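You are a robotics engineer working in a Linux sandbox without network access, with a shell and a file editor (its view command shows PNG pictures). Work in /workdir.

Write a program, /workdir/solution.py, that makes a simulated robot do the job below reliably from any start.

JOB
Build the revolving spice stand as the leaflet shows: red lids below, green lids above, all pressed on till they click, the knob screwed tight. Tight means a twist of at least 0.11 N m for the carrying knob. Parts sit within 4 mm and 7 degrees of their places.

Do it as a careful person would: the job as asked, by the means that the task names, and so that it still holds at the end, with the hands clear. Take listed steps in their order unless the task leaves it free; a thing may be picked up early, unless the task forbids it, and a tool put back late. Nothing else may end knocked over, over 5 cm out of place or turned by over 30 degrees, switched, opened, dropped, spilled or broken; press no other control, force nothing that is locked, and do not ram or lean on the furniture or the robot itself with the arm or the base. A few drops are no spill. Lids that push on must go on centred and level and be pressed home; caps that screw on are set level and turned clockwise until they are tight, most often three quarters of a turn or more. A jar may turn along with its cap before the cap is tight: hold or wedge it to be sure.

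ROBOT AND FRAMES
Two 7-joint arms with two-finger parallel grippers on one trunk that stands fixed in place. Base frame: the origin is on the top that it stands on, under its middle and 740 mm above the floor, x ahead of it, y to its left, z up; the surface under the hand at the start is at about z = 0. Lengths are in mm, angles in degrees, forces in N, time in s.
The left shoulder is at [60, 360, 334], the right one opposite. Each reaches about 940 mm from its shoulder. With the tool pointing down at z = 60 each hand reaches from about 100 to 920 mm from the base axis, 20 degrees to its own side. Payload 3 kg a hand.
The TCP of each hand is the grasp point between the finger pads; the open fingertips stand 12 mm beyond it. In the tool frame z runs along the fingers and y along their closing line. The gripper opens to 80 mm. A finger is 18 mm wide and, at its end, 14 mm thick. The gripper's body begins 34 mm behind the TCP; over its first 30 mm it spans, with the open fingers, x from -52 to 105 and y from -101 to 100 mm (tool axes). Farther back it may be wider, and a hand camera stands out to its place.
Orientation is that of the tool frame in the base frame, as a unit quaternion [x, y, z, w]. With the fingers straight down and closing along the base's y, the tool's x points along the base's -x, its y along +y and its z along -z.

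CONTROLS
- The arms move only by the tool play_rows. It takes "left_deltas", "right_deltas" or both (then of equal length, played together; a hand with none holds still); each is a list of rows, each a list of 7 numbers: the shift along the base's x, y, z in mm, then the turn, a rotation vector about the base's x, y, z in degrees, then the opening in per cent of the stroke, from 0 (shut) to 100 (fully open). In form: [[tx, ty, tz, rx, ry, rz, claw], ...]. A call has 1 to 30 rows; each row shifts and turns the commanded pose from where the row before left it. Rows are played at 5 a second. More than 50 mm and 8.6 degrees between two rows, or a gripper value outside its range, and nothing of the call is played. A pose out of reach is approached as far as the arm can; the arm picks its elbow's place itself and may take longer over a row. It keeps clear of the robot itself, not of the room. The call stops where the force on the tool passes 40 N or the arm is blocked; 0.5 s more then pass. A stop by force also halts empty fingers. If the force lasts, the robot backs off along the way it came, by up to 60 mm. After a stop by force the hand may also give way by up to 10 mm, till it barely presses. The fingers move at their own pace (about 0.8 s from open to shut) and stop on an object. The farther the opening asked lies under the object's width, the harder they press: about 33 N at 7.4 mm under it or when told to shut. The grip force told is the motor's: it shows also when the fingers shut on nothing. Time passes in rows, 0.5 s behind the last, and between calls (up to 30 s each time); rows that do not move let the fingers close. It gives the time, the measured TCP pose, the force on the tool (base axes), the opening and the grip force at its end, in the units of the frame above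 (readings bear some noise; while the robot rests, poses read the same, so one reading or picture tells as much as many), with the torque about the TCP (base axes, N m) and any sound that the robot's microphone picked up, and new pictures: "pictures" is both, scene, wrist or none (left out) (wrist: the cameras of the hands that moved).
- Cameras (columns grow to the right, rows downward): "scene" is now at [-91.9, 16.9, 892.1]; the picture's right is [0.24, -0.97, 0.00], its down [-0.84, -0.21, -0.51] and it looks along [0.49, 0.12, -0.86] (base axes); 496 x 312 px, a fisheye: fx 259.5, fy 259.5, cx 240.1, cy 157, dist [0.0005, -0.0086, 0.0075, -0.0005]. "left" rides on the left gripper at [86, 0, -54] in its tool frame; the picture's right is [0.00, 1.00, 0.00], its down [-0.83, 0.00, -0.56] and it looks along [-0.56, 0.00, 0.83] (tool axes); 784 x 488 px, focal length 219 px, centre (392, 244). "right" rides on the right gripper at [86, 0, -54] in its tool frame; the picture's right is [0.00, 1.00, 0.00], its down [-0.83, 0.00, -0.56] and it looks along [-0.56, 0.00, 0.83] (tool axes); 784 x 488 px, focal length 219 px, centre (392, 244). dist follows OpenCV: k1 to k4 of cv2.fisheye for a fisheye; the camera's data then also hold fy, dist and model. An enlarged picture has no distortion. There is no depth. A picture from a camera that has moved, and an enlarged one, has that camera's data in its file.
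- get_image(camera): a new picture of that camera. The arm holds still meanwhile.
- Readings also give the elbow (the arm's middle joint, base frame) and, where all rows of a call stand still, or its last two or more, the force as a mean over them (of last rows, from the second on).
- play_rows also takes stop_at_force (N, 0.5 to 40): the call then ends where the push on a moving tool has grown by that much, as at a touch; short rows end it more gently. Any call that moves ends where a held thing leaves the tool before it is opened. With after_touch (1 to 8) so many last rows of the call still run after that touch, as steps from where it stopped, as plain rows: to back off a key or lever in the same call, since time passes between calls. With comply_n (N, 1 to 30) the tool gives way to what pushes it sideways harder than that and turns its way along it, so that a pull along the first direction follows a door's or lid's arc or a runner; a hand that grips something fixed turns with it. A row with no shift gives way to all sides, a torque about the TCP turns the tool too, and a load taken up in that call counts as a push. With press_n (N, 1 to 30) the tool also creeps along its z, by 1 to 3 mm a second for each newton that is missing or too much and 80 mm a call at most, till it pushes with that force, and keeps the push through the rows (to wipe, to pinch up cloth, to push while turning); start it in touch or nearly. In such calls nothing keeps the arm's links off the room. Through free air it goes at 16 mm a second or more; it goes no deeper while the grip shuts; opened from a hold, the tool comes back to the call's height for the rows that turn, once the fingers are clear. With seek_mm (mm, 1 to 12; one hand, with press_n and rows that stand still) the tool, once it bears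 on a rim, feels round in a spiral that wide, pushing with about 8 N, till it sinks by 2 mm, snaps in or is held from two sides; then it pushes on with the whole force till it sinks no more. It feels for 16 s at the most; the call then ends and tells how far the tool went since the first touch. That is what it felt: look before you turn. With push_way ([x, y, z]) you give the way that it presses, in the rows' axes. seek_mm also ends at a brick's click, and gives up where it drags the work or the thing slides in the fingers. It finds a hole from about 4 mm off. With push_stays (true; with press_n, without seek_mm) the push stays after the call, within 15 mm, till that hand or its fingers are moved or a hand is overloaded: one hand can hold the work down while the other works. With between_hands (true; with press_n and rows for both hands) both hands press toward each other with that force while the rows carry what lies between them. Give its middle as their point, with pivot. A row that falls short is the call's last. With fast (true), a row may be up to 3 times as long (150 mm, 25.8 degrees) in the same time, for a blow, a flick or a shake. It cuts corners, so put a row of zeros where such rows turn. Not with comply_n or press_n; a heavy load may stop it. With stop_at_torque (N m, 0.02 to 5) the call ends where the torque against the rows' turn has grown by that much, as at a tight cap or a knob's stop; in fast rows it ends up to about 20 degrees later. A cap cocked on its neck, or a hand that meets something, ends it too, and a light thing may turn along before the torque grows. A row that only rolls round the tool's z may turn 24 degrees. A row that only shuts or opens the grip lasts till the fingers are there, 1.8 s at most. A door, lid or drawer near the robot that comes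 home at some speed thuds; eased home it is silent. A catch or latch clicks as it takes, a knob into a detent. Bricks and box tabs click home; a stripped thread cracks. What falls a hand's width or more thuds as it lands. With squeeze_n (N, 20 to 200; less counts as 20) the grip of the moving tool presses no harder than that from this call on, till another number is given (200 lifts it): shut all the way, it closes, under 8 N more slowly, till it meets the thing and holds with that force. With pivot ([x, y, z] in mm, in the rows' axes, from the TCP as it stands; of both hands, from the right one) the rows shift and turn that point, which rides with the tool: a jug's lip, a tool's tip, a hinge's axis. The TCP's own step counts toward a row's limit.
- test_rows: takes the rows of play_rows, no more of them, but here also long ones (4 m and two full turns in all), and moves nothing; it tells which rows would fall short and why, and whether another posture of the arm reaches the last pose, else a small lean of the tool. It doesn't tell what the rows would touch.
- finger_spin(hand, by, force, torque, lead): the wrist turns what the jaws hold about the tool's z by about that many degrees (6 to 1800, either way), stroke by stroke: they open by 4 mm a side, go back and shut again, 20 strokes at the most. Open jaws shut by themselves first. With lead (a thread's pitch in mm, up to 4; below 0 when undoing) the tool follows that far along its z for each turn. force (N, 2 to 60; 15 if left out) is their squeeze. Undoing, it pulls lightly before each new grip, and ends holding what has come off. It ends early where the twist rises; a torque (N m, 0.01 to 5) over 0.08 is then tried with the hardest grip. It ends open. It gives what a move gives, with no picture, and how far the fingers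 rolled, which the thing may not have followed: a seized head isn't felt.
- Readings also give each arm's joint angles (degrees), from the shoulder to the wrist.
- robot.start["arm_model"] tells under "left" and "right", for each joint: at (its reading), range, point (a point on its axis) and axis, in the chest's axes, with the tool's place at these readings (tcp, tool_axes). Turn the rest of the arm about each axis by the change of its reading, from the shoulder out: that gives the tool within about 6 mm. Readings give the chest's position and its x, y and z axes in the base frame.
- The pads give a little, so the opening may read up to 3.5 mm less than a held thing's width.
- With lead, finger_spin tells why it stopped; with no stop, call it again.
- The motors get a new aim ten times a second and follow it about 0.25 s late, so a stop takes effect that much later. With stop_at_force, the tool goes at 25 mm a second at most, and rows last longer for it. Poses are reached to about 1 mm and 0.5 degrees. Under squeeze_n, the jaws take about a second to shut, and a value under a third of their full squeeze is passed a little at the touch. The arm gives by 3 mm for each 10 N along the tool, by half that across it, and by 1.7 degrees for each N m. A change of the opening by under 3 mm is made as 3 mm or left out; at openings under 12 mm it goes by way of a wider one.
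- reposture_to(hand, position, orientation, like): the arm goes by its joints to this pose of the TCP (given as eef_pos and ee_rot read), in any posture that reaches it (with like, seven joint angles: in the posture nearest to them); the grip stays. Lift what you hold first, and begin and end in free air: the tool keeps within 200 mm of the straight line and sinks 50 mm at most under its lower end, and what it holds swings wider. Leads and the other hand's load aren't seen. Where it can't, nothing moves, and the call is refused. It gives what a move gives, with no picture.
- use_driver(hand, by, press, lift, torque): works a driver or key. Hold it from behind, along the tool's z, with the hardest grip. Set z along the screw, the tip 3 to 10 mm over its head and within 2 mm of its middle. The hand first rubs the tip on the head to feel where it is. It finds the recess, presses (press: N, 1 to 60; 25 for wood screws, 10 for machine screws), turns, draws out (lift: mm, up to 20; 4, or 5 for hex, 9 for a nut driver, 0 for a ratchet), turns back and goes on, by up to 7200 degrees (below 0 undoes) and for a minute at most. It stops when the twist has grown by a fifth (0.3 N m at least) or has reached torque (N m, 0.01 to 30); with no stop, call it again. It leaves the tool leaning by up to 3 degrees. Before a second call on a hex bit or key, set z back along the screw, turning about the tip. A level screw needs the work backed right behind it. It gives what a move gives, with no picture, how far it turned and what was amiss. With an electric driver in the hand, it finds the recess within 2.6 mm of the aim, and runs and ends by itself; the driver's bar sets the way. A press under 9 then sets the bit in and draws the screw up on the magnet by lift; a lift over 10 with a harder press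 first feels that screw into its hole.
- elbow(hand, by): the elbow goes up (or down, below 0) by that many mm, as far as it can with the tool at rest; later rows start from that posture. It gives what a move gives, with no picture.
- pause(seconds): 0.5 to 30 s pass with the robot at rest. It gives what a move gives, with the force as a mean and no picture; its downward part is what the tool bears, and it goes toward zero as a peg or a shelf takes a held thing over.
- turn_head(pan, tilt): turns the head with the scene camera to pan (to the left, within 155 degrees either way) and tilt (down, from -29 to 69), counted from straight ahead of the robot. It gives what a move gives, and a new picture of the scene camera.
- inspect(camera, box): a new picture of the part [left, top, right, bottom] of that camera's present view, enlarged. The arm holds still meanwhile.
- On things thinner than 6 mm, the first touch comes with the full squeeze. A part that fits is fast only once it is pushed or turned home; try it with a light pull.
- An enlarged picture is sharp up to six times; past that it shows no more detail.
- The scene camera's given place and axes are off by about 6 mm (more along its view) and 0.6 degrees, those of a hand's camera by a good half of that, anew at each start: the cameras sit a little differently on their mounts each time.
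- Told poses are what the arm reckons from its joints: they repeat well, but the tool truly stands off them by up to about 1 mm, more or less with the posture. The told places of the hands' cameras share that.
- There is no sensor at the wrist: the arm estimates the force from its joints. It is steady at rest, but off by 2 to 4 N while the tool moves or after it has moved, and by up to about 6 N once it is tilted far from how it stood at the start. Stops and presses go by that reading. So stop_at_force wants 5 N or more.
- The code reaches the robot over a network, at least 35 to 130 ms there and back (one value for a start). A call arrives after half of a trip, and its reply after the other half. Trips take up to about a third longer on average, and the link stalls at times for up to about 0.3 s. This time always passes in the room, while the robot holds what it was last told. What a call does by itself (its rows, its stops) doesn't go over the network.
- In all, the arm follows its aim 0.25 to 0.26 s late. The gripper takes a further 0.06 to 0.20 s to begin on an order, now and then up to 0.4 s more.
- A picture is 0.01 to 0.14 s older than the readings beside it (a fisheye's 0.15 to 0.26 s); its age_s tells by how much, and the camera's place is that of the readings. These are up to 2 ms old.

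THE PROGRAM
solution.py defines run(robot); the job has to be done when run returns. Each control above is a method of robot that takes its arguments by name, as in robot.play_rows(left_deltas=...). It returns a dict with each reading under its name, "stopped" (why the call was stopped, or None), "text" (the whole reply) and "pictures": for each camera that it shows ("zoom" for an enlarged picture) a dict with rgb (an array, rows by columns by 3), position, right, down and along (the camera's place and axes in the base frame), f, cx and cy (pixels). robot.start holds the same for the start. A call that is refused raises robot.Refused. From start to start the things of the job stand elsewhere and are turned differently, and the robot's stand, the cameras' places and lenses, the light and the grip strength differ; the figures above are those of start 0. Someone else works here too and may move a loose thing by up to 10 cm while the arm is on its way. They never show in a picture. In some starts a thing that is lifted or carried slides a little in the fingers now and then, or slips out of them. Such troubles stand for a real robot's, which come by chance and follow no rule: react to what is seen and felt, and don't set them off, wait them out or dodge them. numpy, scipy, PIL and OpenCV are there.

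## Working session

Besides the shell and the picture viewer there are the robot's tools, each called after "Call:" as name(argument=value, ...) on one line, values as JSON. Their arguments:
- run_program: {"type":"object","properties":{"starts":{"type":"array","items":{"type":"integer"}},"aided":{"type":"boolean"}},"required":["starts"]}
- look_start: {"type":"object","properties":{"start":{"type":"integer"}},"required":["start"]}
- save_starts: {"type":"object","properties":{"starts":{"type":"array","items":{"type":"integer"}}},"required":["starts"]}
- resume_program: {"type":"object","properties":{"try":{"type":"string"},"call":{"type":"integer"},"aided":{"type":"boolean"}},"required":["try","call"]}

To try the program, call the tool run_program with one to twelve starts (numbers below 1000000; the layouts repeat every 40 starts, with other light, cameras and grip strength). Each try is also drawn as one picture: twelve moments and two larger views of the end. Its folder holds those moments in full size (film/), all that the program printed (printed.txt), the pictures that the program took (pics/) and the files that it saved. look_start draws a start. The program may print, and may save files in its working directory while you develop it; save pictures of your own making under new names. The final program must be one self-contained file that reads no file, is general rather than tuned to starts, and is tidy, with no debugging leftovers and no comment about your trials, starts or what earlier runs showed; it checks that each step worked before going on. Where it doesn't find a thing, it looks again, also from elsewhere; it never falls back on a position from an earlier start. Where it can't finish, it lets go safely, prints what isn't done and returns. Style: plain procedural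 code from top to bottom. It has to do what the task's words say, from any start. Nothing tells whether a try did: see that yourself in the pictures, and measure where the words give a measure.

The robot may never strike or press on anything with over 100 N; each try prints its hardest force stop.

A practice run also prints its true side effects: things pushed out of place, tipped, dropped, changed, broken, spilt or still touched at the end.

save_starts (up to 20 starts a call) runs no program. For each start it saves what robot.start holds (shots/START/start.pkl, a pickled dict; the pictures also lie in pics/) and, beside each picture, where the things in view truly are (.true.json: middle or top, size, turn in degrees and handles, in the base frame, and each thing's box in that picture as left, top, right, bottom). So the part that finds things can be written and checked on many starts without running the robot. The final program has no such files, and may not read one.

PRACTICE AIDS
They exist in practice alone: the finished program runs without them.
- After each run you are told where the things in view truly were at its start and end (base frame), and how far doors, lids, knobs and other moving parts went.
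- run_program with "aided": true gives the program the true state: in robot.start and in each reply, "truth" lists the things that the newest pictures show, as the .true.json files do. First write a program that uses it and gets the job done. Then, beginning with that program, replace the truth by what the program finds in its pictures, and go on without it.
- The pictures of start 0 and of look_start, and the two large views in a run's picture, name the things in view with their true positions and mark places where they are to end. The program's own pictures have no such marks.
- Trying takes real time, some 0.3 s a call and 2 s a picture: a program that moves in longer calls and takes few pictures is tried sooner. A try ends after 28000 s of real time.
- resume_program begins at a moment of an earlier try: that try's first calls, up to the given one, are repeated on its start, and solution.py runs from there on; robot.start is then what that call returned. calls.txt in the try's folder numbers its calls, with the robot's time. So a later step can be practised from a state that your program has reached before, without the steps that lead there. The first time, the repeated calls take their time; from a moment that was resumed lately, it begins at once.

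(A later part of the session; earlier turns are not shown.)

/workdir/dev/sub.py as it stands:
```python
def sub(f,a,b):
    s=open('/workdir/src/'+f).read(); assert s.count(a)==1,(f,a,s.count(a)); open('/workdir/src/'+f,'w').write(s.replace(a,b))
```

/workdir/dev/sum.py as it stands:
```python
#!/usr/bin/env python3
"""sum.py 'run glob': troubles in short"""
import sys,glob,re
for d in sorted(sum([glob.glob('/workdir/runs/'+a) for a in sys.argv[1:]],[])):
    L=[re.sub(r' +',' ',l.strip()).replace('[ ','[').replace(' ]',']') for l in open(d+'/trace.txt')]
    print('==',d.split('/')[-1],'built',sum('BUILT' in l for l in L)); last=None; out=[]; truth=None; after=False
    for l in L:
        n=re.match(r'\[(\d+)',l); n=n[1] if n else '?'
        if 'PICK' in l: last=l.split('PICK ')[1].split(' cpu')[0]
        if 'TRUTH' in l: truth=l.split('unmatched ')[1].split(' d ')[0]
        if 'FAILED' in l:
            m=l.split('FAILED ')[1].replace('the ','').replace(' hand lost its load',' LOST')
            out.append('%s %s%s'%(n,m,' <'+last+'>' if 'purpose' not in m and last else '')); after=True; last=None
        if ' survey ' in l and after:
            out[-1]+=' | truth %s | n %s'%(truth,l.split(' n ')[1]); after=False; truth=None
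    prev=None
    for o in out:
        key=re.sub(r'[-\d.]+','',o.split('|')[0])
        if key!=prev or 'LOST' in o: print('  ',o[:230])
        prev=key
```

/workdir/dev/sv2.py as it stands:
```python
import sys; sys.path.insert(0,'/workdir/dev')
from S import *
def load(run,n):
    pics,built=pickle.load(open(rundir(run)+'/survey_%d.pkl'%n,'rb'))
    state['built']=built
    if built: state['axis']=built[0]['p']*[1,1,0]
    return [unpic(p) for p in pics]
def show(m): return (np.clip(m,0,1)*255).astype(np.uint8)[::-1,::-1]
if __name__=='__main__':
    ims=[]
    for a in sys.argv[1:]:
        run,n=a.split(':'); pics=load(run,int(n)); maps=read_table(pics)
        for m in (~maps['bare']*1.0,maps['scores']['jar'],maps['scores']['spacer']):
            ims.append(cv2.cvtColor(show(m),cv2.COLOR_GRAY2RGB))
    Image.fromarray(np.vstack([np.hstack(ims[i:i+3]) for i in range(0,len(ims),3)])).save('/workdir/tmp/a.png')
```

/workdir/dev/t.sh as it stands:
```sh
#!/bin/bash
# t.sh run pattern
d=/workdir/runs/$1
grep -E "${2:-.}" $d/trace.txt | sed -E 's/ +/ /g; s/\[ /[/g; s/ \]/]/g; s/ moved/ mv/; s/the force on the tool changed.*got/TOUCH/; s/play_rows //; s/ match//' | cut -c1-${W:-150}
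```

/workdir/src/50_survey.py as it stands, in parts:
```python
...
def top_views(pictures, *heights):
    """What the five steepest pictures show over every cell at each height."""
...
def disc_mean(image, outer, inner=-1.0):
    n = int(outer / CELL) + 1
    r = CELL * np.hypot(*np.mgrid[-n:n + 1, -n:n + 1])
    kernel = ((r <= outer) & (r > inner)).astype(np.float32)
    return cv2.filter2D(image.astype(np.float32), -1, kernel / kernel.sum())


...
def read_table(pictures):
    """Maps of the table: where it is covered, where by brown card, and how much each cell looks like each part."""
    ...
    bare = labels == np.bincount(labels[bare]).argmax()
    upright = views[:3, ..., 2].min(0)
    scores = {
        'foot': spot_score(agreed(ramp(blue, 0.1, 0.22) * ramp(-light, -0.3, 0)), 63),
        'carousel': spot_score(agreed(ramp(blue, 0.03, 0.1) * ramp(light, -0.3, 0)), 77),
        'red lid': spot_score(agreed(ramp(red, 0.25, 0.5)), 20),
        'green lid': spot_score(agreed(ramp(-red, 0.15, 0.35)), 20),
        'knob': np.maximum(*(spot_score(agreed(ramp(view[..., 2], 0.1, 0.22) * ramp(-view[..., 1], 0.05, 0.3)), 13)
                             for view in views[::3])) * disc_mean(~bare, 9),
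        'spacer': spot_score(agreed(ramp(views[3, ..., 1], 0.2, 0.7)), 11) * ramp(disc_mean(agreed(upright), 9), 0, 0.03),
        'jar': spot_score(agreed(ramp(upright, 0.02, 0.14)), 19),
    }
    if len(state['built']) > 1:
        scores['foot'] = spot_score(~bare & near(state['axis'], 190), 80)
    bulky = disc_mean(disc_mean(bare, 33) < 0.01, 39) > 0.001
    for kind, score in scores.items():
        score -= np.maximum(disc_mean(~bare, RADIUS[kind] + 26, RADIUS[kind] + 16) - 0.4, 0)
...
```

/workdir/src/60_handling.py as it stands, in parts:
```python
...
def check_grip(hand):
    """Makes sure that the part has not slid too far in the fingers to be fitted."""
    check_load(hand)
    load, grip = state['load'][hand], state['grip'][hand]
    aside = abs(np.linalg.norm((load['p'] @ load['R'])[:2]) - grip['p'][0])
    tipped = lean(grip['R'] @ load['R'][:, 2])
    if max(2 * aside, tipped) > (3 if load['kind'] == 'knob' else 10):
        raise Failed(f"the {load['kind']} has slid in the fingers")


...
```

Call:
run_program(starts=[1,3,6,7,8,9,11,12], aided=true)

```text
start 1: the program ran to its end; ended at 1257 s after 977 calls; force stops 0; side effects: none; picture: runs/037_start1/film.png
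truly, at the start (base frame, mm): spice stand foot middle [383.0, -38.0, 81.0], turned -88.0 degrees; jar carousel middle [466.0, 173.0, 15.0], turned -163.0 degrees; spice jar middle [455.0, 478.0, 34.0], turned -141.0 degrees; spice jar middle [487.0, 375.0, 34.0], turned 30.0 degrees; spice jar middle [219.0, 269.0, 34.0], turned -89.0 degrees; spice jar middle [190.0, 342.0, 34.0], turned -80.0 degrees; jar carousel middle [490.0, -215.0, 15.0], turned -90.0 degrees; spice jar middle [380.0, -352.0, 34.0], turned 7.0 degrees; spice jar middle [356.0, -163.0, 34.0], turned 64.0 degrees; spice jar middle [595.0, -357.0, 34.0], turned 48.0 degrees; spacer tube middle [502.0, -22.0, 35.0], turned -154.0 degrees; jar lid middle [323.0, -254.0, 9.0], turned -174.0 degrees; jar lid middle [607.0, -59.0, 9.0], turned -162.0 degrees; jar lid middle [354.0, 371.0, 9.0], turned 11.0 degrees; jar lid middle [286.0, 134.0, 9.0], turned -146.0 degrees; jar lid middle [305.0, -437.0, 9.0], turned -73.0 degrees
truly, at the end (base frame, mm): spice stand foot middle [382.0, -39.0, 81.0], turned -89.0 degrees; jar carousel middle [383.0, -38.0, 135.0], turned -145.0 degrees; spice jar middle [435.0, -47.0, 158.0], turned -150.0 degrees; spice jar middle [330.0, -27.0, 58.0], turned -91.0 degrees; spice jar middle [391.0, 15.0, 158.0], turned 20.0 degrees; spice jar middle [330.0, -28.0, 158.0], turned 119.0 degrees; jar carousel middle [382.0, -39.0, 35.0], turned -58.0 degrees; spice jar middle [374.0, -91.0, 158.0], turned -165.0 degrees; spice jar middle [370.0, -90.0, 58.0], turned -84.0 degrees; spice jar middle [394.0, 14.0, 58.0], turned 79.0 degrees; spice jar middle [434.0, -51.0, 58.0], turned 6.0 degrees; spacer tube middle [382.0, -39.0, 85.0], turned 119.0 degrees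; jar lid middle [330.0, -27.0, 91.0], turned 127.0 degrees; jar lid middle [394.0, 14.0, 91.0], turned -86.0 degrees; jar lid middle [370.0, -90.0, 91.0], turned -19.0 degrees; jar lid middle [434.0, -51.0, 91.0], turned 124.0 degrees
Looking again: the jar is not where it was.
Planning anew: the left hand finds no way to the jar.
Planning anew: the left hand finds no way to the jar.
Planning anew: the left hand finds no way to the jar.
Planning anew: the left hand finds no way to the jar.
The stand is built and its knob is tight.

start 3: the program ran to its end; ended at 1297 s after 869 calls; force stops 0; side effects: none; picture: runs/037_start3/film.png
truly, at the start (base frame, mm): spice stand foot middle [348.0, 84.0, 81.0], turned -89.0 degrees; jar carousel middle [485.0, 260.0, 15.0], turned -90.0 degrees; spice jar middle [402.0, 433.0, 34.0], turned -11.0 degrees; spice jar middle [537.0, 392.0, 34.0], turned 14.0 degrees; spice jar middle [486.0, 465.0, 34.0], turned 154.0 degrees; jar carousel middle [613.0, -6.0, 15.0], turned -98.0 degrees; spice jar middle [339.0, -34.0, 34.0], turned 133.0 degrees; spice jar middle [582.0, -296.0, 34.0], turned -110.0 degrees; spice jar middle [460.0, -122.0, 34.0], turned -33.0 degrees; spice jar middle [122.0, -175.0, 34.0], turned -36.0 degrees; jar lid middle [234.0, 215.0, 9.0], turned -151.0 degrees; jar lid middle [259.0, -201.0, 9.0], turned 50.0 degrees; jar lid middle [470.0, 571.0, 9.0], turned -113.0 degrees; jar lid middle [272.0, -294.0, 9.0], turned -158.0 degrees; jar lid middle [171.0, 29.0, 9.0], turned 75.0 degrees; jar lid middle [232.0, 349.0, 9.0], turned -163.0 degrees
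truly, at the end (base frame, mm): spice stand foot middle [347.0, 84.0, 81.0], turned -90.0 degrees; jar carousel middle [348.0, 84.0, 135.0], turned -70.0 degrees; spice jar middle [370.0, 134.0, 158.0], turned -68.0 degrees; spice jar middle [397.0, 62.0, 158.0], turned -10.0 degrees; spice jar middle [325.0, 36.0, 158.0], turned 42.0 degrees; spice jar middle [394.0, 60.0, 58.0], turned 49.0 degrees; jar carousel middle [347.0, 84.0, 35.0], turned -72.0 degrees; spice jar middle [323.0, 37.0, 58.0], turned 153.0 degrees; spice jar middle [299.0, 108.0, 58.0], turned 75.0 degrees; spice jar middle [299.0, 106.0, 158.0], turned 162.0 degrees; jar lid middle [394.0, 60.0, 91.0], turned -174.0 degrees; jar lid middle [323.0, 37.0, 91.0], turned -124.0 degrees; jar lid middle [370.0, 134.0, 191.0], turned 109.0 degrees; jar lid middle [299.0, 106.0, 191.0], turned 83.0 degrees; jar lid middle [397.0, 62.0, 191.0], turned 139.0 degrees; jar lid middle [325.0, 36.0, 191.0], turned -41.0 degrees
Looking again: the right hand lost its load.
Looking again: the right hand lost its load.
The stand is built and its knob is tight.

start 6: the program ran to its end; ended at 1119 s after 994 calls; force stops 0; side effects: none; picture: runs/037_start6/film.png
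truly, at the start (base frame, mm): spice stand foot middle [409.0, -221.0, 81.0], turned -98.0 degrees; jar carousel middle [477.0, 94.0, 15.0], turned -94.0 degrees; spice jar middle [217.0, 284.0, 34.0], turned -163.0 degrees; spice jar middle [519.0, 388.0, 34.0], turned -18.0 degrees; spice jar middle [328.0, 130.0, 34.0], turned 40.0 degrees; spice jar middle [493.0, -79.0, 34.0], turned -11.0 degrees; jar carousel middle [666.0, -238.0, 15.0], turned -81.0 degrees; spice jar middle [419.0, -347.0, 34.0], turned 70.0 degrees; spice jar middle [317.0, -387.0, 34.0], turned -5.0 degrees; spice jar middle [315.0, -580.0, 34.0], turned 62.0 degrees; spice jar middle [414.0, -543.0, 34.0], turned 163.0 degrees; spacer tube middle [252.0, -334.0, 35.0], turned -118.0 degrees; jar lid middle [307.0, 36.0, 9.0], turned -4.0 degrees; jar lid middle [146.0, -43.0, 9.0], turned -164.0 degrees; jar lid middle [412.0, 368.0, 9.0], turned -54.0 degrees; jar lid middle [269.0, -228.0, 9.0], turned 136.0 degrees
truly, at the end (base frame, mm): spice stand foot middle [409.0, -221.0, 81.0], turned -98.0 degrees; jar carousel middle [409.0, -221.0, 135.0], turned -146.0 degrees; spice jar middle [355.0, -211.0, 158.0], turned -54.0 degrees; spice jar middle [356.0, -210.0, 58.0], turned -136.0 degrees; spice jar middle [419.0, -168.0, 58.0], turned 24.0 degrees; jar carousel middle [408.0, -220.0, 35.0], turned 33.0 degrees; spice jar middle [398.0, -272.0, 158.0], turned 29.0 degrees; spice jar middle [418.0, -168.0, 158.0], turned -90.0 degrees; spice jar middle [461.0, -230.0, 158.0], turned 80.0 degrees; jar lid middle [419.0, -168.0, 91.0], turned -59.0 degrees; jar lid middle [356.0, -210.0, 91.0], turned -171.0 degrees; jar lid middle [355.0, -211.0, 191.0], turned 109.0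 degrees; jar lid middle [398.0, -272.0, 191.0], turned 86.0 degrees; jar lid middle [418.0, -168.0, 191.0], turned -165.0 degrees; jar lid middle [461.0, -230.0, 191.0], turned 109.0 degrees; carrying knob middle [389.0, 5.0, 39.0], turned 15.0 degrees
Planning anew: the right hand finds no way to the jar.
Looking again: the knob has slid in the fingers.
Looking again: no knob is to be seen.
Looking again: no knob is to be seen.
Looking again: no knob is to be seen.
Looking again: no knob is to be seen.
Looking again: no knob is to be seen.
Looking again: no knob is to be seen.
Looking again: no knob is to be seen.
Not done: knob.

start 7: the program ran to its end; ended at 1141 s after 847 calls; force stops 0; side effects: none; picture: runs/037_start7/film.png
truly, at the start (base frame, mm): spice stand foot middle [397.0, 173.0, 81.0], turned -103.0 degrees; jar carousel middle [485.0, 360.0, 15.0], turned -90.0 degrees; spice jar middle [373.0, 534.0, 34.0], turned -59.0 degrees; spice jar middle [310.0, 636.0, 34.0], turned -63.0 degrees; spice jar middle [529.0, 647.0, 34.0], turned 74.0 degrees; jar carousel middle [520.0, -41.0, 15.0], turned -100.0 degrees; spice jar middle [69.0, 94.0, 34.0], turned -168.0 degrees; spice jar middle [158.0, -93.0, 34.0], turned 79.0 degrees; spice jar middle [551.0, 97.0, 34.0], turned -14.0 degrees; spice jar middle [499.0, -224.0, 34.0], turned -131.0 degrees; spacer tube middle [541.0, 188.0, 35.0], turned 65.0 degrees; jar lid middle [264.0, 189.0, 9.0], turned -43.0 degrees; jar lid middle [240.0, -51.0, 9.0], turned 25.0 degrees; jar lid middle [487.0, 530.0, 9.0], turned 26.0 degrees; jar lid middle [364.0, -32.0, 9.0], turned -13.0 degrees; jar lid middle [407.0, -316.0, 9.0], turned -118.0 degrees
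truly, at the end (base frame, mm): spice stand foot middle [397.0, 172.0, 81.0], turned -102.0 degrees; jar carousel middle [397.0, 172.0, 135.0], turned -161.0 degrees; spice jar middle [445.0, 149.0, 158.0], turned -71.0 degrees; spice jar middle [421.0, 220.0, 158.0], turned 2.0 degrees; spice jar middle [374.0, 124.0, 158.0], turned -149.0 degrees; spice jar middle [372.0, 126.0, 58.0], turned 3.0 degrees; jar carousel middle [397.0, 173.0, 35.0], turned -73.0 degrees; spice jar middle [350.0, 195.0, 158.0], turned -134.0 degrees; spice jar middle [444.0, 147.0, 58.0], turned 50.0 degrees; spice jar middle [422.0, 220.0, 58.0], turned -13.0 degrees; spice jar middle [349.0, 198.0, 58.0], turned -12.0 degrees; spacer tube middle [397.0, 172.0, 85.0], turned 21.0 degrees; jar lid middle [444.0, 147.0, 91.0], turned 48.0 degrees; jar lid middle [349.0, 198.0, 91.0], turned 104.0 degrees; jar lid middle [372.0, 126.0, 91.0], turned -16.0 degrees; jar lid middle [422.0, 220.0, 91.0], turned -10.0 degrees
Planning anew: the left hand finds no way to the green lid.
The stand is built and its knob is tight.

start 8: the program ran to its end; ended at 1293 s after 929 calls; force stops 0; side effects: none; picture: runs/037_start8/film.png
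truly, at the start (base frame, mm): spice stand foot middle [309.0, -16.0, 81.0], turned -177.0 degrees; jar carousel middle [497.0, 267.0, 15.0], turned -178.0 degrees; spice jar middle [362.0, 474.0, 34.0], turned -158.0 degrees; spice jar middle [538.0, 413.0, 34.0], turned 54.0 degrees; spice jar middle [272.0, 529.0, 34.0], turned -150.0 degrees; spice jar middle [420.0, 575.0, 34.0], turned 4.0 degrees; jar carousel middle [492.0, -133.0, 15.0], turned -90.0 degrees; spice jar middle [273.0, -166.0, 34.0], turned -65.0 degrees; spice jar middle [632.0, -139.0, 34.0], turned -145.0 degrees; spice jar middle [386.0, -398.0, 34.0], turned -166.0 degrees; spice jar middle [479.0, -390.0, 34.0], turned 125.0 degrees; spacer tube middle [116.0, -151.0, 35.0], turned 79.0 degrees; jar lid middle [481.0, 3.0, 9.0], turned -31.0 degrees; jar lid middle [128.0, -46.0, 9.0], turned -116.0 degrees; jar lid middle [346.0, 282.0, 9.0], turned -60.0 degrees; jar lid middle [241.0, -347.0, 9.0], turned 58.0 degrees
truly, at the end (base frame, mm): spice stand foot middle [309.0, -16.0, 81.0], turned -178.0 degrees; jar carousel middle [310.0, -15.0, 135.0], turned 163.0 degrees; spice jar middle [335.0, -62.0, 158.0], turned 141.0 degrees; spice jar middle [263.0, -40.0, 58.0], turned -37.0 degrees; spice jar middle [285.0, 32.0, 158.0], turned 115.0 degrees; spice jar middle [263.0, -40.0, 158.0], turned 16.0 degrees; jar carousel middle [310.0, -15.0, 35.0], turned 163.0 degrees; spice jar middle [334.0, -63.0, 58.0], turned -143.0 degrees; spice jar middle [357.0, 11.0, 158.0], turned -156.0 degrees; jar lid middle [334.0, -63.0, 91.0], turned -59.0 degrees; jar lid middle [285.0, 32.0, 191.0], turned -166.0 degrees; jar lid middle [263.0, -40.0, 191.0], turned 17.0 degrees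; jar lid middle [335.0, -62.0, 191.0], turned 113.0 degrees; jar lid middle [357.0, 11.0, 191.0], turned -149.0 degrees; carrying knob middle [309.0, -16.0, 189.0], turned 54.0 degrees
Looking again: the left hand lost its load.
Looking again: the left hand lost its load.
The stand is built and its knob is tight.

start 9: the program ran to its end; ended at 1144 s after 755 calls; force stops 0; side effects: none; picture: runs/037_start9/film.png
truly, at the start (base frame, mm): spice stand foot middle [370.0, -114.0, 81.0], turned -106.0 degrees; jar carousel middle [486.0, 92.0, 15.0], turned -92.0 degrees; spice jar middle [466.0, 397.0, 34.0], turned 85.0 degrees; spice jar middle [361.0, 363.0, 34.0], turned 57.0 degrees; spice jar middle [237.0, 199.0, 34.0], turned 54.0 degrees; spice jar middle [340.0, 196.0, 34.0], turned 141.0 degrees; jar carousel middle [676.0, -222.0, 15.0], turned -77.0 degrees; spice jar middle [480.0, -377.0, 34.0], turned 148.0 degrees; spice jar middle [652.0, -433.0, 34.0], turned 30.0 degrees; spice jar middle [540.0, -452.0, 34.0], turned 30.0 degrees; spice jar middle [209.0, -388.0, 34.0], turned 94.0 degrees; spacer tube middle [90.0, -151.0, 35.0], turned 78.0 degrees; jar lid middle [539.0, -52.0, 9.0], turned -19.0 degrees; jar lid middle [529.0, -130.0, 9.0], turned 115.0 degrees; jar lid middle [203.0, -4.0, 9.0], turned 110.0 degrees; jar lid middle [279.0, -373.0, 9.0], turned -111.0 degrees
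truly, at the end (base frame, mm): spice stand foot middle [370.0, -114.0, 81.0], turned -107.0 degrees; jar carousel middle [370.0, -115.0, 35.0], turned 47.0 degrees; spice jar middle [317.0, -117.0, 58.0], turned -34.0 degrees; spice jar middle [365.0, -61.0, 158.0], turned 29.0 degrees; spice jar middle [423.0, -109.0, 158.0], turned -31.0 degrees; spice jar middle [369.0, -61.0, 58.0], turned -113.0 degrees; jar carousel middle [370.0, -114.0, 135.0], turned -40.0 degrees; spice jar middle [316.0, -120.0, 158.0], turned 137.0 degrees; spice jar middle [372.0, -169.0, 58.0], turned -33.0 degrees; spice jar middle [375.0, -167.0, 158.0], turned 24.0 degrees; jar lid middle [372.0, -169.0, 91.0], turned 115.0 degrees; jar lid middle [369.0, -61.0, 91.0], turned 145.0 degrees; jar lid middle [316.0, -120.0, 191.0], turned -149.0 degrees; jar lid middle [365.0, -61.0, 191.0], turned 77.0 degrees; jar lid middle [375.0, -167.0, 191.0], turned 73.0 degrees; jar lid middle [423.0, -109.0, 191.0], turned -48.0 degrees
Looking again: the jar is not where it was.
The stand is built and its knob is tight.

start 11: the program ran to its end; ended at 1328 s after 873 calls; force stops 0; side effects: none; picture: runs/037_start11/film.png
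truly, at the start (base frame, mm): spice stand foot middle [386.0, -35.0, 81.0], turned -83.0 degrees; jar carousel middle [436.0, 173.0, 15.0], turned -102.0 degrees; spice jar middle [530.0, -120.0, 34.0], turned 155.0 degrees; spice jar middle [337.0, 418.0, 34.0], turned -70.0 degrees; spice jar middle [528.0, 443.0, 34.0], turned -101.0 degrees; spice jar middle [513.0, 350.0, 34.0], turned 175.0 degrees; jar carousel middle [510.0, -261.0, 15.0], turned -95.0 degrees; spice jar middle [268.0, -509.0, 34.0], turned -39.0 degrees; spice jar middle [363.0, -473.0, 34.0], turned -16.0 degrees; spice jar middle [583.0, -550.0, 34.0], turned -28.0 degrees; spice jar middle [669.0, -375.0, 34.0], turned -27.0 degrees; spacer tube middle [541.0, 34.0, 35.0], turned -133.0 degrees; jar lid middle [217.0, 85.0, 9.0], turned -122.0 degrees; jar lid middle [201.0, -80.0, 9.0], turned 18.0 degrees; jar lid middle [249.0, 162.0, 9.0], turned -70.0 degrees; jar lid middle [227.0, -192.0, 9.0], turned -123.0 degrees
truly, at the end (base frame, mm): spice stand foot middle [386.0, -35.0, 81.0], turned -83.0 degrees; jar carousel middle [386.0, -35.0, 35.0], turned 34.0 degrees; spice jar middle [334.0, -26.0, 158.0], turned -124.0 degrees; spice jar middle [333.0, -26.0, 58.0], turned 141.0 degrees; spice jar middle [376.0, -88.0, 58.0], turned 146.0 degrees; jar carousel middle [386.0, -35.0, 135.0], turned -54.0 degrees; spice jar middle [378.0, -88.0, 158.0], turned -65.0 degrees; spice jar middle [439.0, -43.0, 158.0], turned -172.0 degrees; spice jar middle [395.0, 18.0, 158.0], turned 52.0 degrees; spice jar middle [439.0, -45.0, 58.0], turned 34.0 degrees; jar lid middle [376.0, -88.0, 91.0], turned 65.0 degrees; jar lid middle [378.0, -88.0, 191.0], turned -19.0 degrees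; jar lid middle [439.0, -43.0, 191.0], turned 29.0 degrees; jar lid middle [334.0, -26.0, 191.0], turned -45.0 degrees; jar lid middle [395.0, 18.0, 191.0], turned -16.0 degrees; carrying knob middle [386.0, -35.0, 189.0], turned 12.0 degrees
Looking again: the right hand lost its load.
Looking again: the right hand lost its load.
The stand is built and its knob is tight.

start 12: the program ran to its end; ended at 1299 s after 1009 calls; force stops 0; side effects: none; picture: runs/037_start12/film.png
truly, at the start (base frame, mm): spice stand foot middle [335.0, -25.0, 81.0], turned -99.0 degrees; jar carousel middle [438.0, 165.0, 15.0], turned -98.0 degrees; spice jar middle [374.0, 355.0, 34.0], turned 112.0 degrees; spice jar middle [282.0, 333.0, 34.0], turned 128.0 degrees; spice jar middle [217.0, 141.0, 34.0], turned -84.0 degrees; spice jar middle [191.0, 260.0, 34.0], turned -174.0 degrees; jar carousel middle [430.0, -224.0, 15.0], turned -84.0 degrees; spice jar middle [328.0, -529.0, 34.0], turned -139.0 degrees; spice jar middle [434.0, -481.0, 34.0], turned 11.0 degrees; spice jar middle [447.0, -372.0, 34.0], turned 170.0 degrees; spice jar middle [238.0, -363.0, 34.0], turned 170.0 degrees; spacer tube middle [469.0, -49.0, 35.0], turned 111.0 degrees; jar lid middle [112.0, 131.0, 9.0], turned 139.0 degrees; jar lid middle [188.0, -282.0, 9.0], turned -75.0 degrees; jar lid middle [137.0, -129.0, 9.0], turned 12.0 degrees; jar lid middle [552.0, -62.0, 9.0], turned -86.0 degrees
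truly, at the end (base frame, mm): spice stand foot middle [335.0, -25.0, 81.0], turned -99.0 degrees; jar carousel middle [334.0, -25.0, 135.0], turned -85.0 degrees; spice jar middle [300.0, -66.0, 58.0], turned 164.0 degrees; spice jar middle [377.0, -61.0, 58.0], turned 145.0 degrees; spice jar middle [375.0, -59.0, 158.0], turned 176.0 degrees; jar carousel middle [335.0, -26.0, 35.0], turned -175.0 degrees; spice jar middle [294.0, 10.0, 158.0], turned 16.0 degrees; spice jar middle [369.0, 16.0, 158.0], turned 61.0 degrees; spice jar middle [293.0, 10.0, 58.0], turned -155.0 degrees; spice jar middle [300.0, -65.0, 158.0], turned 25.0 degrees; jar lid middle [377.0, -61.0, 91.0], turned -60.0 degrees; jar lid middle [300.0, -66.0, 91.0], turned 144.0 degrees; jar lid middle [294.0, 10.0, 191.0], turned 137.0 degrees; jar lid middle [300.0, -65.0, 191.0], turned -30.0 degrees; jar lid middle [375.0, -59.0, 191.0], turned -60.0 degrees; jar lid middle [369.0, 16.0, 191.0], turned -47.0 degrees
Planning anew: the left hand finds no way to the red lid.
Planning anew: the left hand finds no way to the red lid.
Looking again: the jar has moved.
Looking again: the jar has moved.
Looking again: the knob is not where it was.
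The stand is built and its knob is tight.
```

```bash
cd /workdir && cat > dev/c4.py <<'EOF'
import sys; sys.path.insert(0,'/workdir/dev')
from sv2 import *
ims=[]
for run,n,c in (('036_start1',2,(438,147)),('037_start6',3,(389,5))):
    pics=load(run,n); maps=read_table(pics); i,j=int(c[0]/3),int((c[1]+801)/3); sl=np.s_[i-25:i+25,j-25:j+25]
    v=top_views(pics,7)[0]
    row=[show(~maps['bare'][sl]*1.)]+[show(np.nan_to_num(v[k,...,2][sl])*2+.2) for k in range(5)]
    ims.append(cv2.resize(np.hstack(row),None,fx=3,fy=3,interpolation=0))
Image.fromarray(np.vstack(ims)).save('tmp/a.png')
EOF
python3 dev/c4.py; python3 dev/sum.py '037_*' | cut -c1-200 | head -40; W=170 dev/t.sh 037_start6 'knob' | sed -n '5,24p'
```

```text
== 037_start1 built 20
   206 jar is not where it was <jar left [382.17 -351.61 0.14] tilt 0> | truth spice jar [469. -313. 34.] tilt 0 | n 21 kno 453 -419L 0.61
   338 left hand finds no way to jar <jar left [467.47 -312.51 0.19] tilt 0>
== 037_start11 built 20
   460 right LOST <jar right [363.28 -471.51 0.24] tilt 0> | truth spice jar [582. -216. 22.] tilt 90 | n 21 kno 265 -327L 0.68; jar 615 -220L 0.89
   585 right LOST <jar right [615.89 -220.38 23.05] tilt 70> | truth spice jar [552. -145. 22.] tilt 90 | n 21 kno 265 -326L 0.64; jar 584 -135L 0.96
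== 037_start12 built 20
   389 left hand finds no way to red lid <red lid left [187.05 -283.2 -0.08] tilt 30>
   623 jar has moved <jar right [190.46 259.26 0.28] tilt -30> | truth jar lid [438. -189. 9.] tilt 0 | n 21 kno 81 44L 0.54
   904 knob is not where it was <knob left [438. 147. 0.] tilt 0> | truth None | n 21 kno 420 159L 0.66
== 037_start3 built 20
   541 right LOST <green lid right [324.98 -118.42 -0.2] tilt 0> | truth spacer tube [462. -68. 35.] tilt 0 | n 21 kno 151 -80L 0.60
   612 right LOST <green lid right [362.34 -64.52 -0.17] tilt 0> | truth None | n 21 kno 152 -80L 0.54
== 037_start6 built 19
   540 right hand finds no way to jar <jar right [218.9 284.2 0.07] tilt 15>
   699 knob has slid in fingers <knob left [270. -93. 0.] tilt 0> | truth None | n 20
   751 no knob is to be seen | truth None | n 20
   991 no knob is to be seen
== 037_start7 built 20
   731 left hand finds no way to green lid <green lid left [185.35 341.93 -0.22] tilt 46>
== 037_start8 built 20
   162 left LOST <carousel left [491. -133.88 0.35] tilt 0> | truth jar carousel [486. -131. 19.] tilt 3 | n 21 kno 170 75L 0.47
   575 left LOST <jar left [419.69 573.77 0.17] tilt 0> | truth spice jar [456. 318. 22.] tilt 90 | n 21 kno 169 76L 0.45; jar 487 308L 0.90
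== 037_start9 built 20
   509 jar is not where it was <jar left [206.29 -387.4 0.22] tilt 30> | truth spice jar [247. -448. 34.] tilt 0 | n 21 kno 92 138L 0.56
[159 t=186] PICK knob left [411.93 -56.64 11.33] tilt -45 cpu 16
[163 t=193] fit 42 knob 0.69 p [414.42 -58.13 10.44] mv [2.49 -1.49 -0.89] turn [0. -0. 0.63]
[165 t=194] fit 43 knob 0.85 p [414.17 -57.93 10.73] mv [-0.25 0.2 0.29] turn [0. -0. -0.09]
[167 t=197] fit 44 knob 0.77 p [414.37 -57.9 9.8] mv [-0.05 0.23 -0.64] turn [0. -0. -0.1]
[174 t=206] fit 45 knob 0.91 p [302.02 -74.2 57.79] mv [0.59 -0.27 -0.18] turn [0.13 -0.98 -1.17]
[174 t=206] fit 46 knob 0.88 p [301.06 -74.8 56.97] mv [0.37 -0.23 1.2] turn [0.09 0.07 -1.16]
[174 t=206] fit 47 knob 0.88 p [301.06 -74.8 56.97] mv [0.37 -0.23 1.2] turn [0.09 0.07 -1.16]
[176 t=209] LOWER knob by 14 (6,) rel [-138.39 126.32 -0.88] False lag 1.1
[680 t=813] PICK knob left [270. -93. 0.] tilt 0 cpu 62
[683 t=816] fit 221 knob 0.58 p [270.88 -92.99 -0.4] mv [0.88 0.01 -0.4] turn [-0. -0. 0.2]
[685 t=817] fit 222 knob 0.74 p [270.75 -93.25 -0.69] mv [-0.13 -0.26 -0.28] turn [0. -0. -0.04]
[687 t=819] fit 223 knob 0.82 p [270.42 -93.46 -0.63] mv [-0.46 -0.47 -0.23] turn [-0. -0. 0.07]
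[699 t=831] fit 226 knob 0.77 p [409.71 -220.07 192.5] mv [0.06 0.01 0.1] turn [0.81 -0.15 0.08]
[699 t=831] fit 227 knob 0.79 p [409.7 -220.07 192.48] mv [0.05 0.01 0.13] turn [0.82 -0.1 0.08]
[699 t=831] fit 228 knob 0.75 p [409.58 -220.15 191.78] mv [-0.1 0.01 0.82] turn [0.99 2.18 -0.25]
[699 t=831] FAILED the knob has slid in the fingers
[704 t=837] fit 229 knob 0.89 p [389.92 0.78 75.19] mv [-0.8 0.13 -0.29] turn [-0.1 0.12 -0.]
[704 t=837] fit 230 knob 0.89 p [389.93 0.77 75.19] mv [-0.81 0.14 -0.28] turn [-0.13 0.14 -0.01]
[704 t=837] fit 231 knob 0.89 p [389.92 0.79 75.22] mv [-0.79 0.13 -0.32] turn [-0.1 0.05 -0.01]
[706 t=840] LOWER knob by 14 (6,) rel [-20.15 224.8 -0.13] True lag 0.0
```

View /workdir/tmp/a.png

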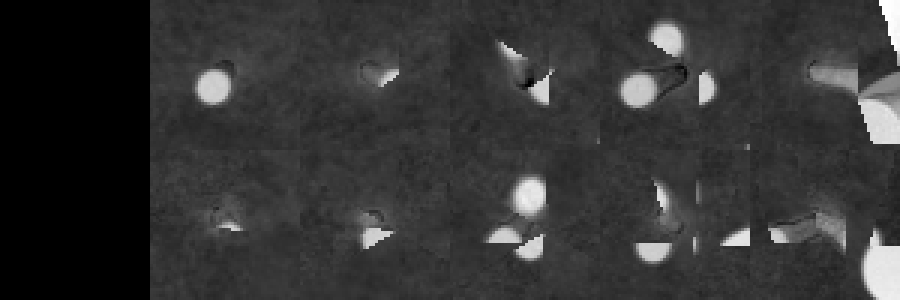

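```bash
cd /workdir && python3 - <<'EOF'
import sys; sys.path.insert(0,'dev')
from sub import sub
sub('50_survey.py',' * disc_mean(~bare, 9),',',')
sub('60_handling.py',"if max(2 * aside, tipped) > (3 if load['kind'] == 'knob' else 10):","if max(1.6 * aside, tipped) > (4 if load['kind'] == 'knob' else 10):")
EOF
grep -h test_rows runs/037_*/trace.txt | sed -E 's/.*\| //; s/[0-9.]+/N/g' | cut -c1-230 | sort | uniq -c | sort -rn | head -8; echo; W=150 dev/t.sh 037_start12 '^\[(61[0-9]|62[0-3]|70[0-9]|71[0-9]|88[0-9]|89[0-9]|90[0-4]) ' | grep -v reposture | tail -34
```

```text
    144 left hand would fall short: row N (row N: the arm would meet the robot's body; short by N mm and N degrees; no clear posture reaches the last pose from here; it does with the tool turned by [-N, N, N] degrees about the base axes)
    126 left hand would fall short: row N (row N: the arm would meet the robot's body; short by N mm and N degrees; no clear posture reaches the last pose from here)
     36 right hand would fall short: row N (row N: the arm would meet the robot's body; short by N mm and N degrees; no clear posture reaches the last pose from here; it does with the tool turned by [-N, N, N] degrees about the base axes)
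     36 left hand would fall short: row N, N (row N: the arm would meet the robot's body; short by N mm and N degrees; no clear posture reaches the last pose from here; it does with the tool turned by [-N, N, N] degrees about the base axe
     24 right hand would fall short: row N (row N: the arm would meet the robot's body; short by N mm and N degrees; no clear posture reaches the last pose from here; it does with the tool turned by [N, N, N] degrees about the base axes)
     18 left hand would fall short: row N, N (row N: the arm would meet the robot's body; short by N mm and N degrees; no clear posture reaches the last pose from here)

[610 t=645] left {'stop_at_force': 6} p [299.3, -66.5, 169.9] F [0.2, 0.2, 3.8] T [0.16, 0.08, -0.19] open 43.1 | 
[610 t=645] LOWER jar by 86 (6,) rel [-34.71 -40.98 123.3] False lag 1.1
[613 t=648] fit 191 jar 0.73 p [299.07 -67.2 123.87] mv [-0.03 -0.28 -0.33] turn [0.18 0.07 -0.15]
[613 t=648] BUILT jar 1 2
[613 t=648] SAVED s613
[613 t=648] PICK jar right [190.46 259.26 0.28] tilt -30 cpu 66
[619 t=661] fit 192 jar 0.90 p [191.38 260.72 -0.08] mv [0.92 1.47 -0.36] turn [-0. -0. -0.92]
[621 t=662] fit 193 jar 0.86 p [191. 260.56 -0.28] mv [-0.37 -0.16 -0.2] turn [-0. 0. 1.26]
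[622 t=664] right {'stop_at_force': 9} p [191.2, 260.8, 45.4] F [1.0, -0.5, -0.5] T [0.09, 0.1, 0.07] open 59.8 | 
[623 t=664] fit 194 jar 0.24 p [185.84 263.39 0.05] mv [-5.54 2.67 0.13] turn [0. -0. -1.5]
[623 t=664] FAILED the jar has mv
[623 t=664] SAVED failed_623
[882 t=968] fit 260 knob 0.67 p [79.15 44.45 10.9] mv [-2.22 0.05 0.09] turn [-0. 0. -0.81]
[884 t=969] fit 261 knob 0.50 p [78.73 44.19 10.83] mv [-0.43 -0.27 -0.06] turn [0. -0. -0.09]
[885 t=972] right {'stop_at_force': 9} p [141.7, 64.5, 17.1] F [1.1, -0.8, -0.5] T [0.03, 0.07, -0.19] open 47.1 | 
[886 t=972] fit 262 knob 0.71 p [83.73 36.45 11.48] mv [4.58 -8. 0.58] turn [0. -0. 7.4]
[893 t=984] fit 263 knob 0.64 p [388.27 175.35 48.55] mv [0.04 -0.04 -1.23] turn [-0.06 -0.37 -1.02]
[893 t=984] fit 264 knob 0.72 p [383.93 178.25 49.16] mv [-1.84 -0.39 -6.11] turn [-0.06 -4.53 -0.76]
[893 t=984] fit 265 knob 0.72 p [404.3 165.96 51.53] mv [11.35 0.09 13.81] turn [0.04 14.77 -1.27]
[895 t=987] right {'stop_at_force': 6} p [435.3, 147.7, 66.3] F [0.8, -0.1, 4.3] T [0.21, 0.28, -0.35] open 31.0 | stopped in row 3 (right hand): TOUC
[895 t=987] LOWER knob by 14 (6,) rel [103.57 172.27 1.11] True lag 0.0
[897 t=990] PICK knob left [438. 147. 0.] tilt 0 cpu 90
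[904 t=1002] fit 266 knob 0.13 p [429.25 149.08 0.] mv [-8.75 2.08 0.] turn [0. -0. 0.03]
[904 t=1002] FAILED the knob is not where it was
[904 t=1002] SAVED failed_904
```

```bash
cd /workdir && cat > dev/row.py <<'EOF'
import sys
from PIL import Image
H=int(sys.argv[1]); ims=[]
for a in sys.argv[2:]:
    if '_' in a: run=a; continue
    i=Image.open('/workdir/runs/%s/fit_%03d.jpg'%(run,int(a))); ims.append(i.resize((int(i.width*H/i.height),H)))
im=Image.new('RGB',(sum(i.width for i in ims),H)); x=0
for i in ims: im.paste(i,(x,0)); x+=i.width
im.save('/workdir/tmp/a.png')
EOF
python3 dev/row.py 260 037_start12 194 261 263 264 266
```

```text
(no output)
```

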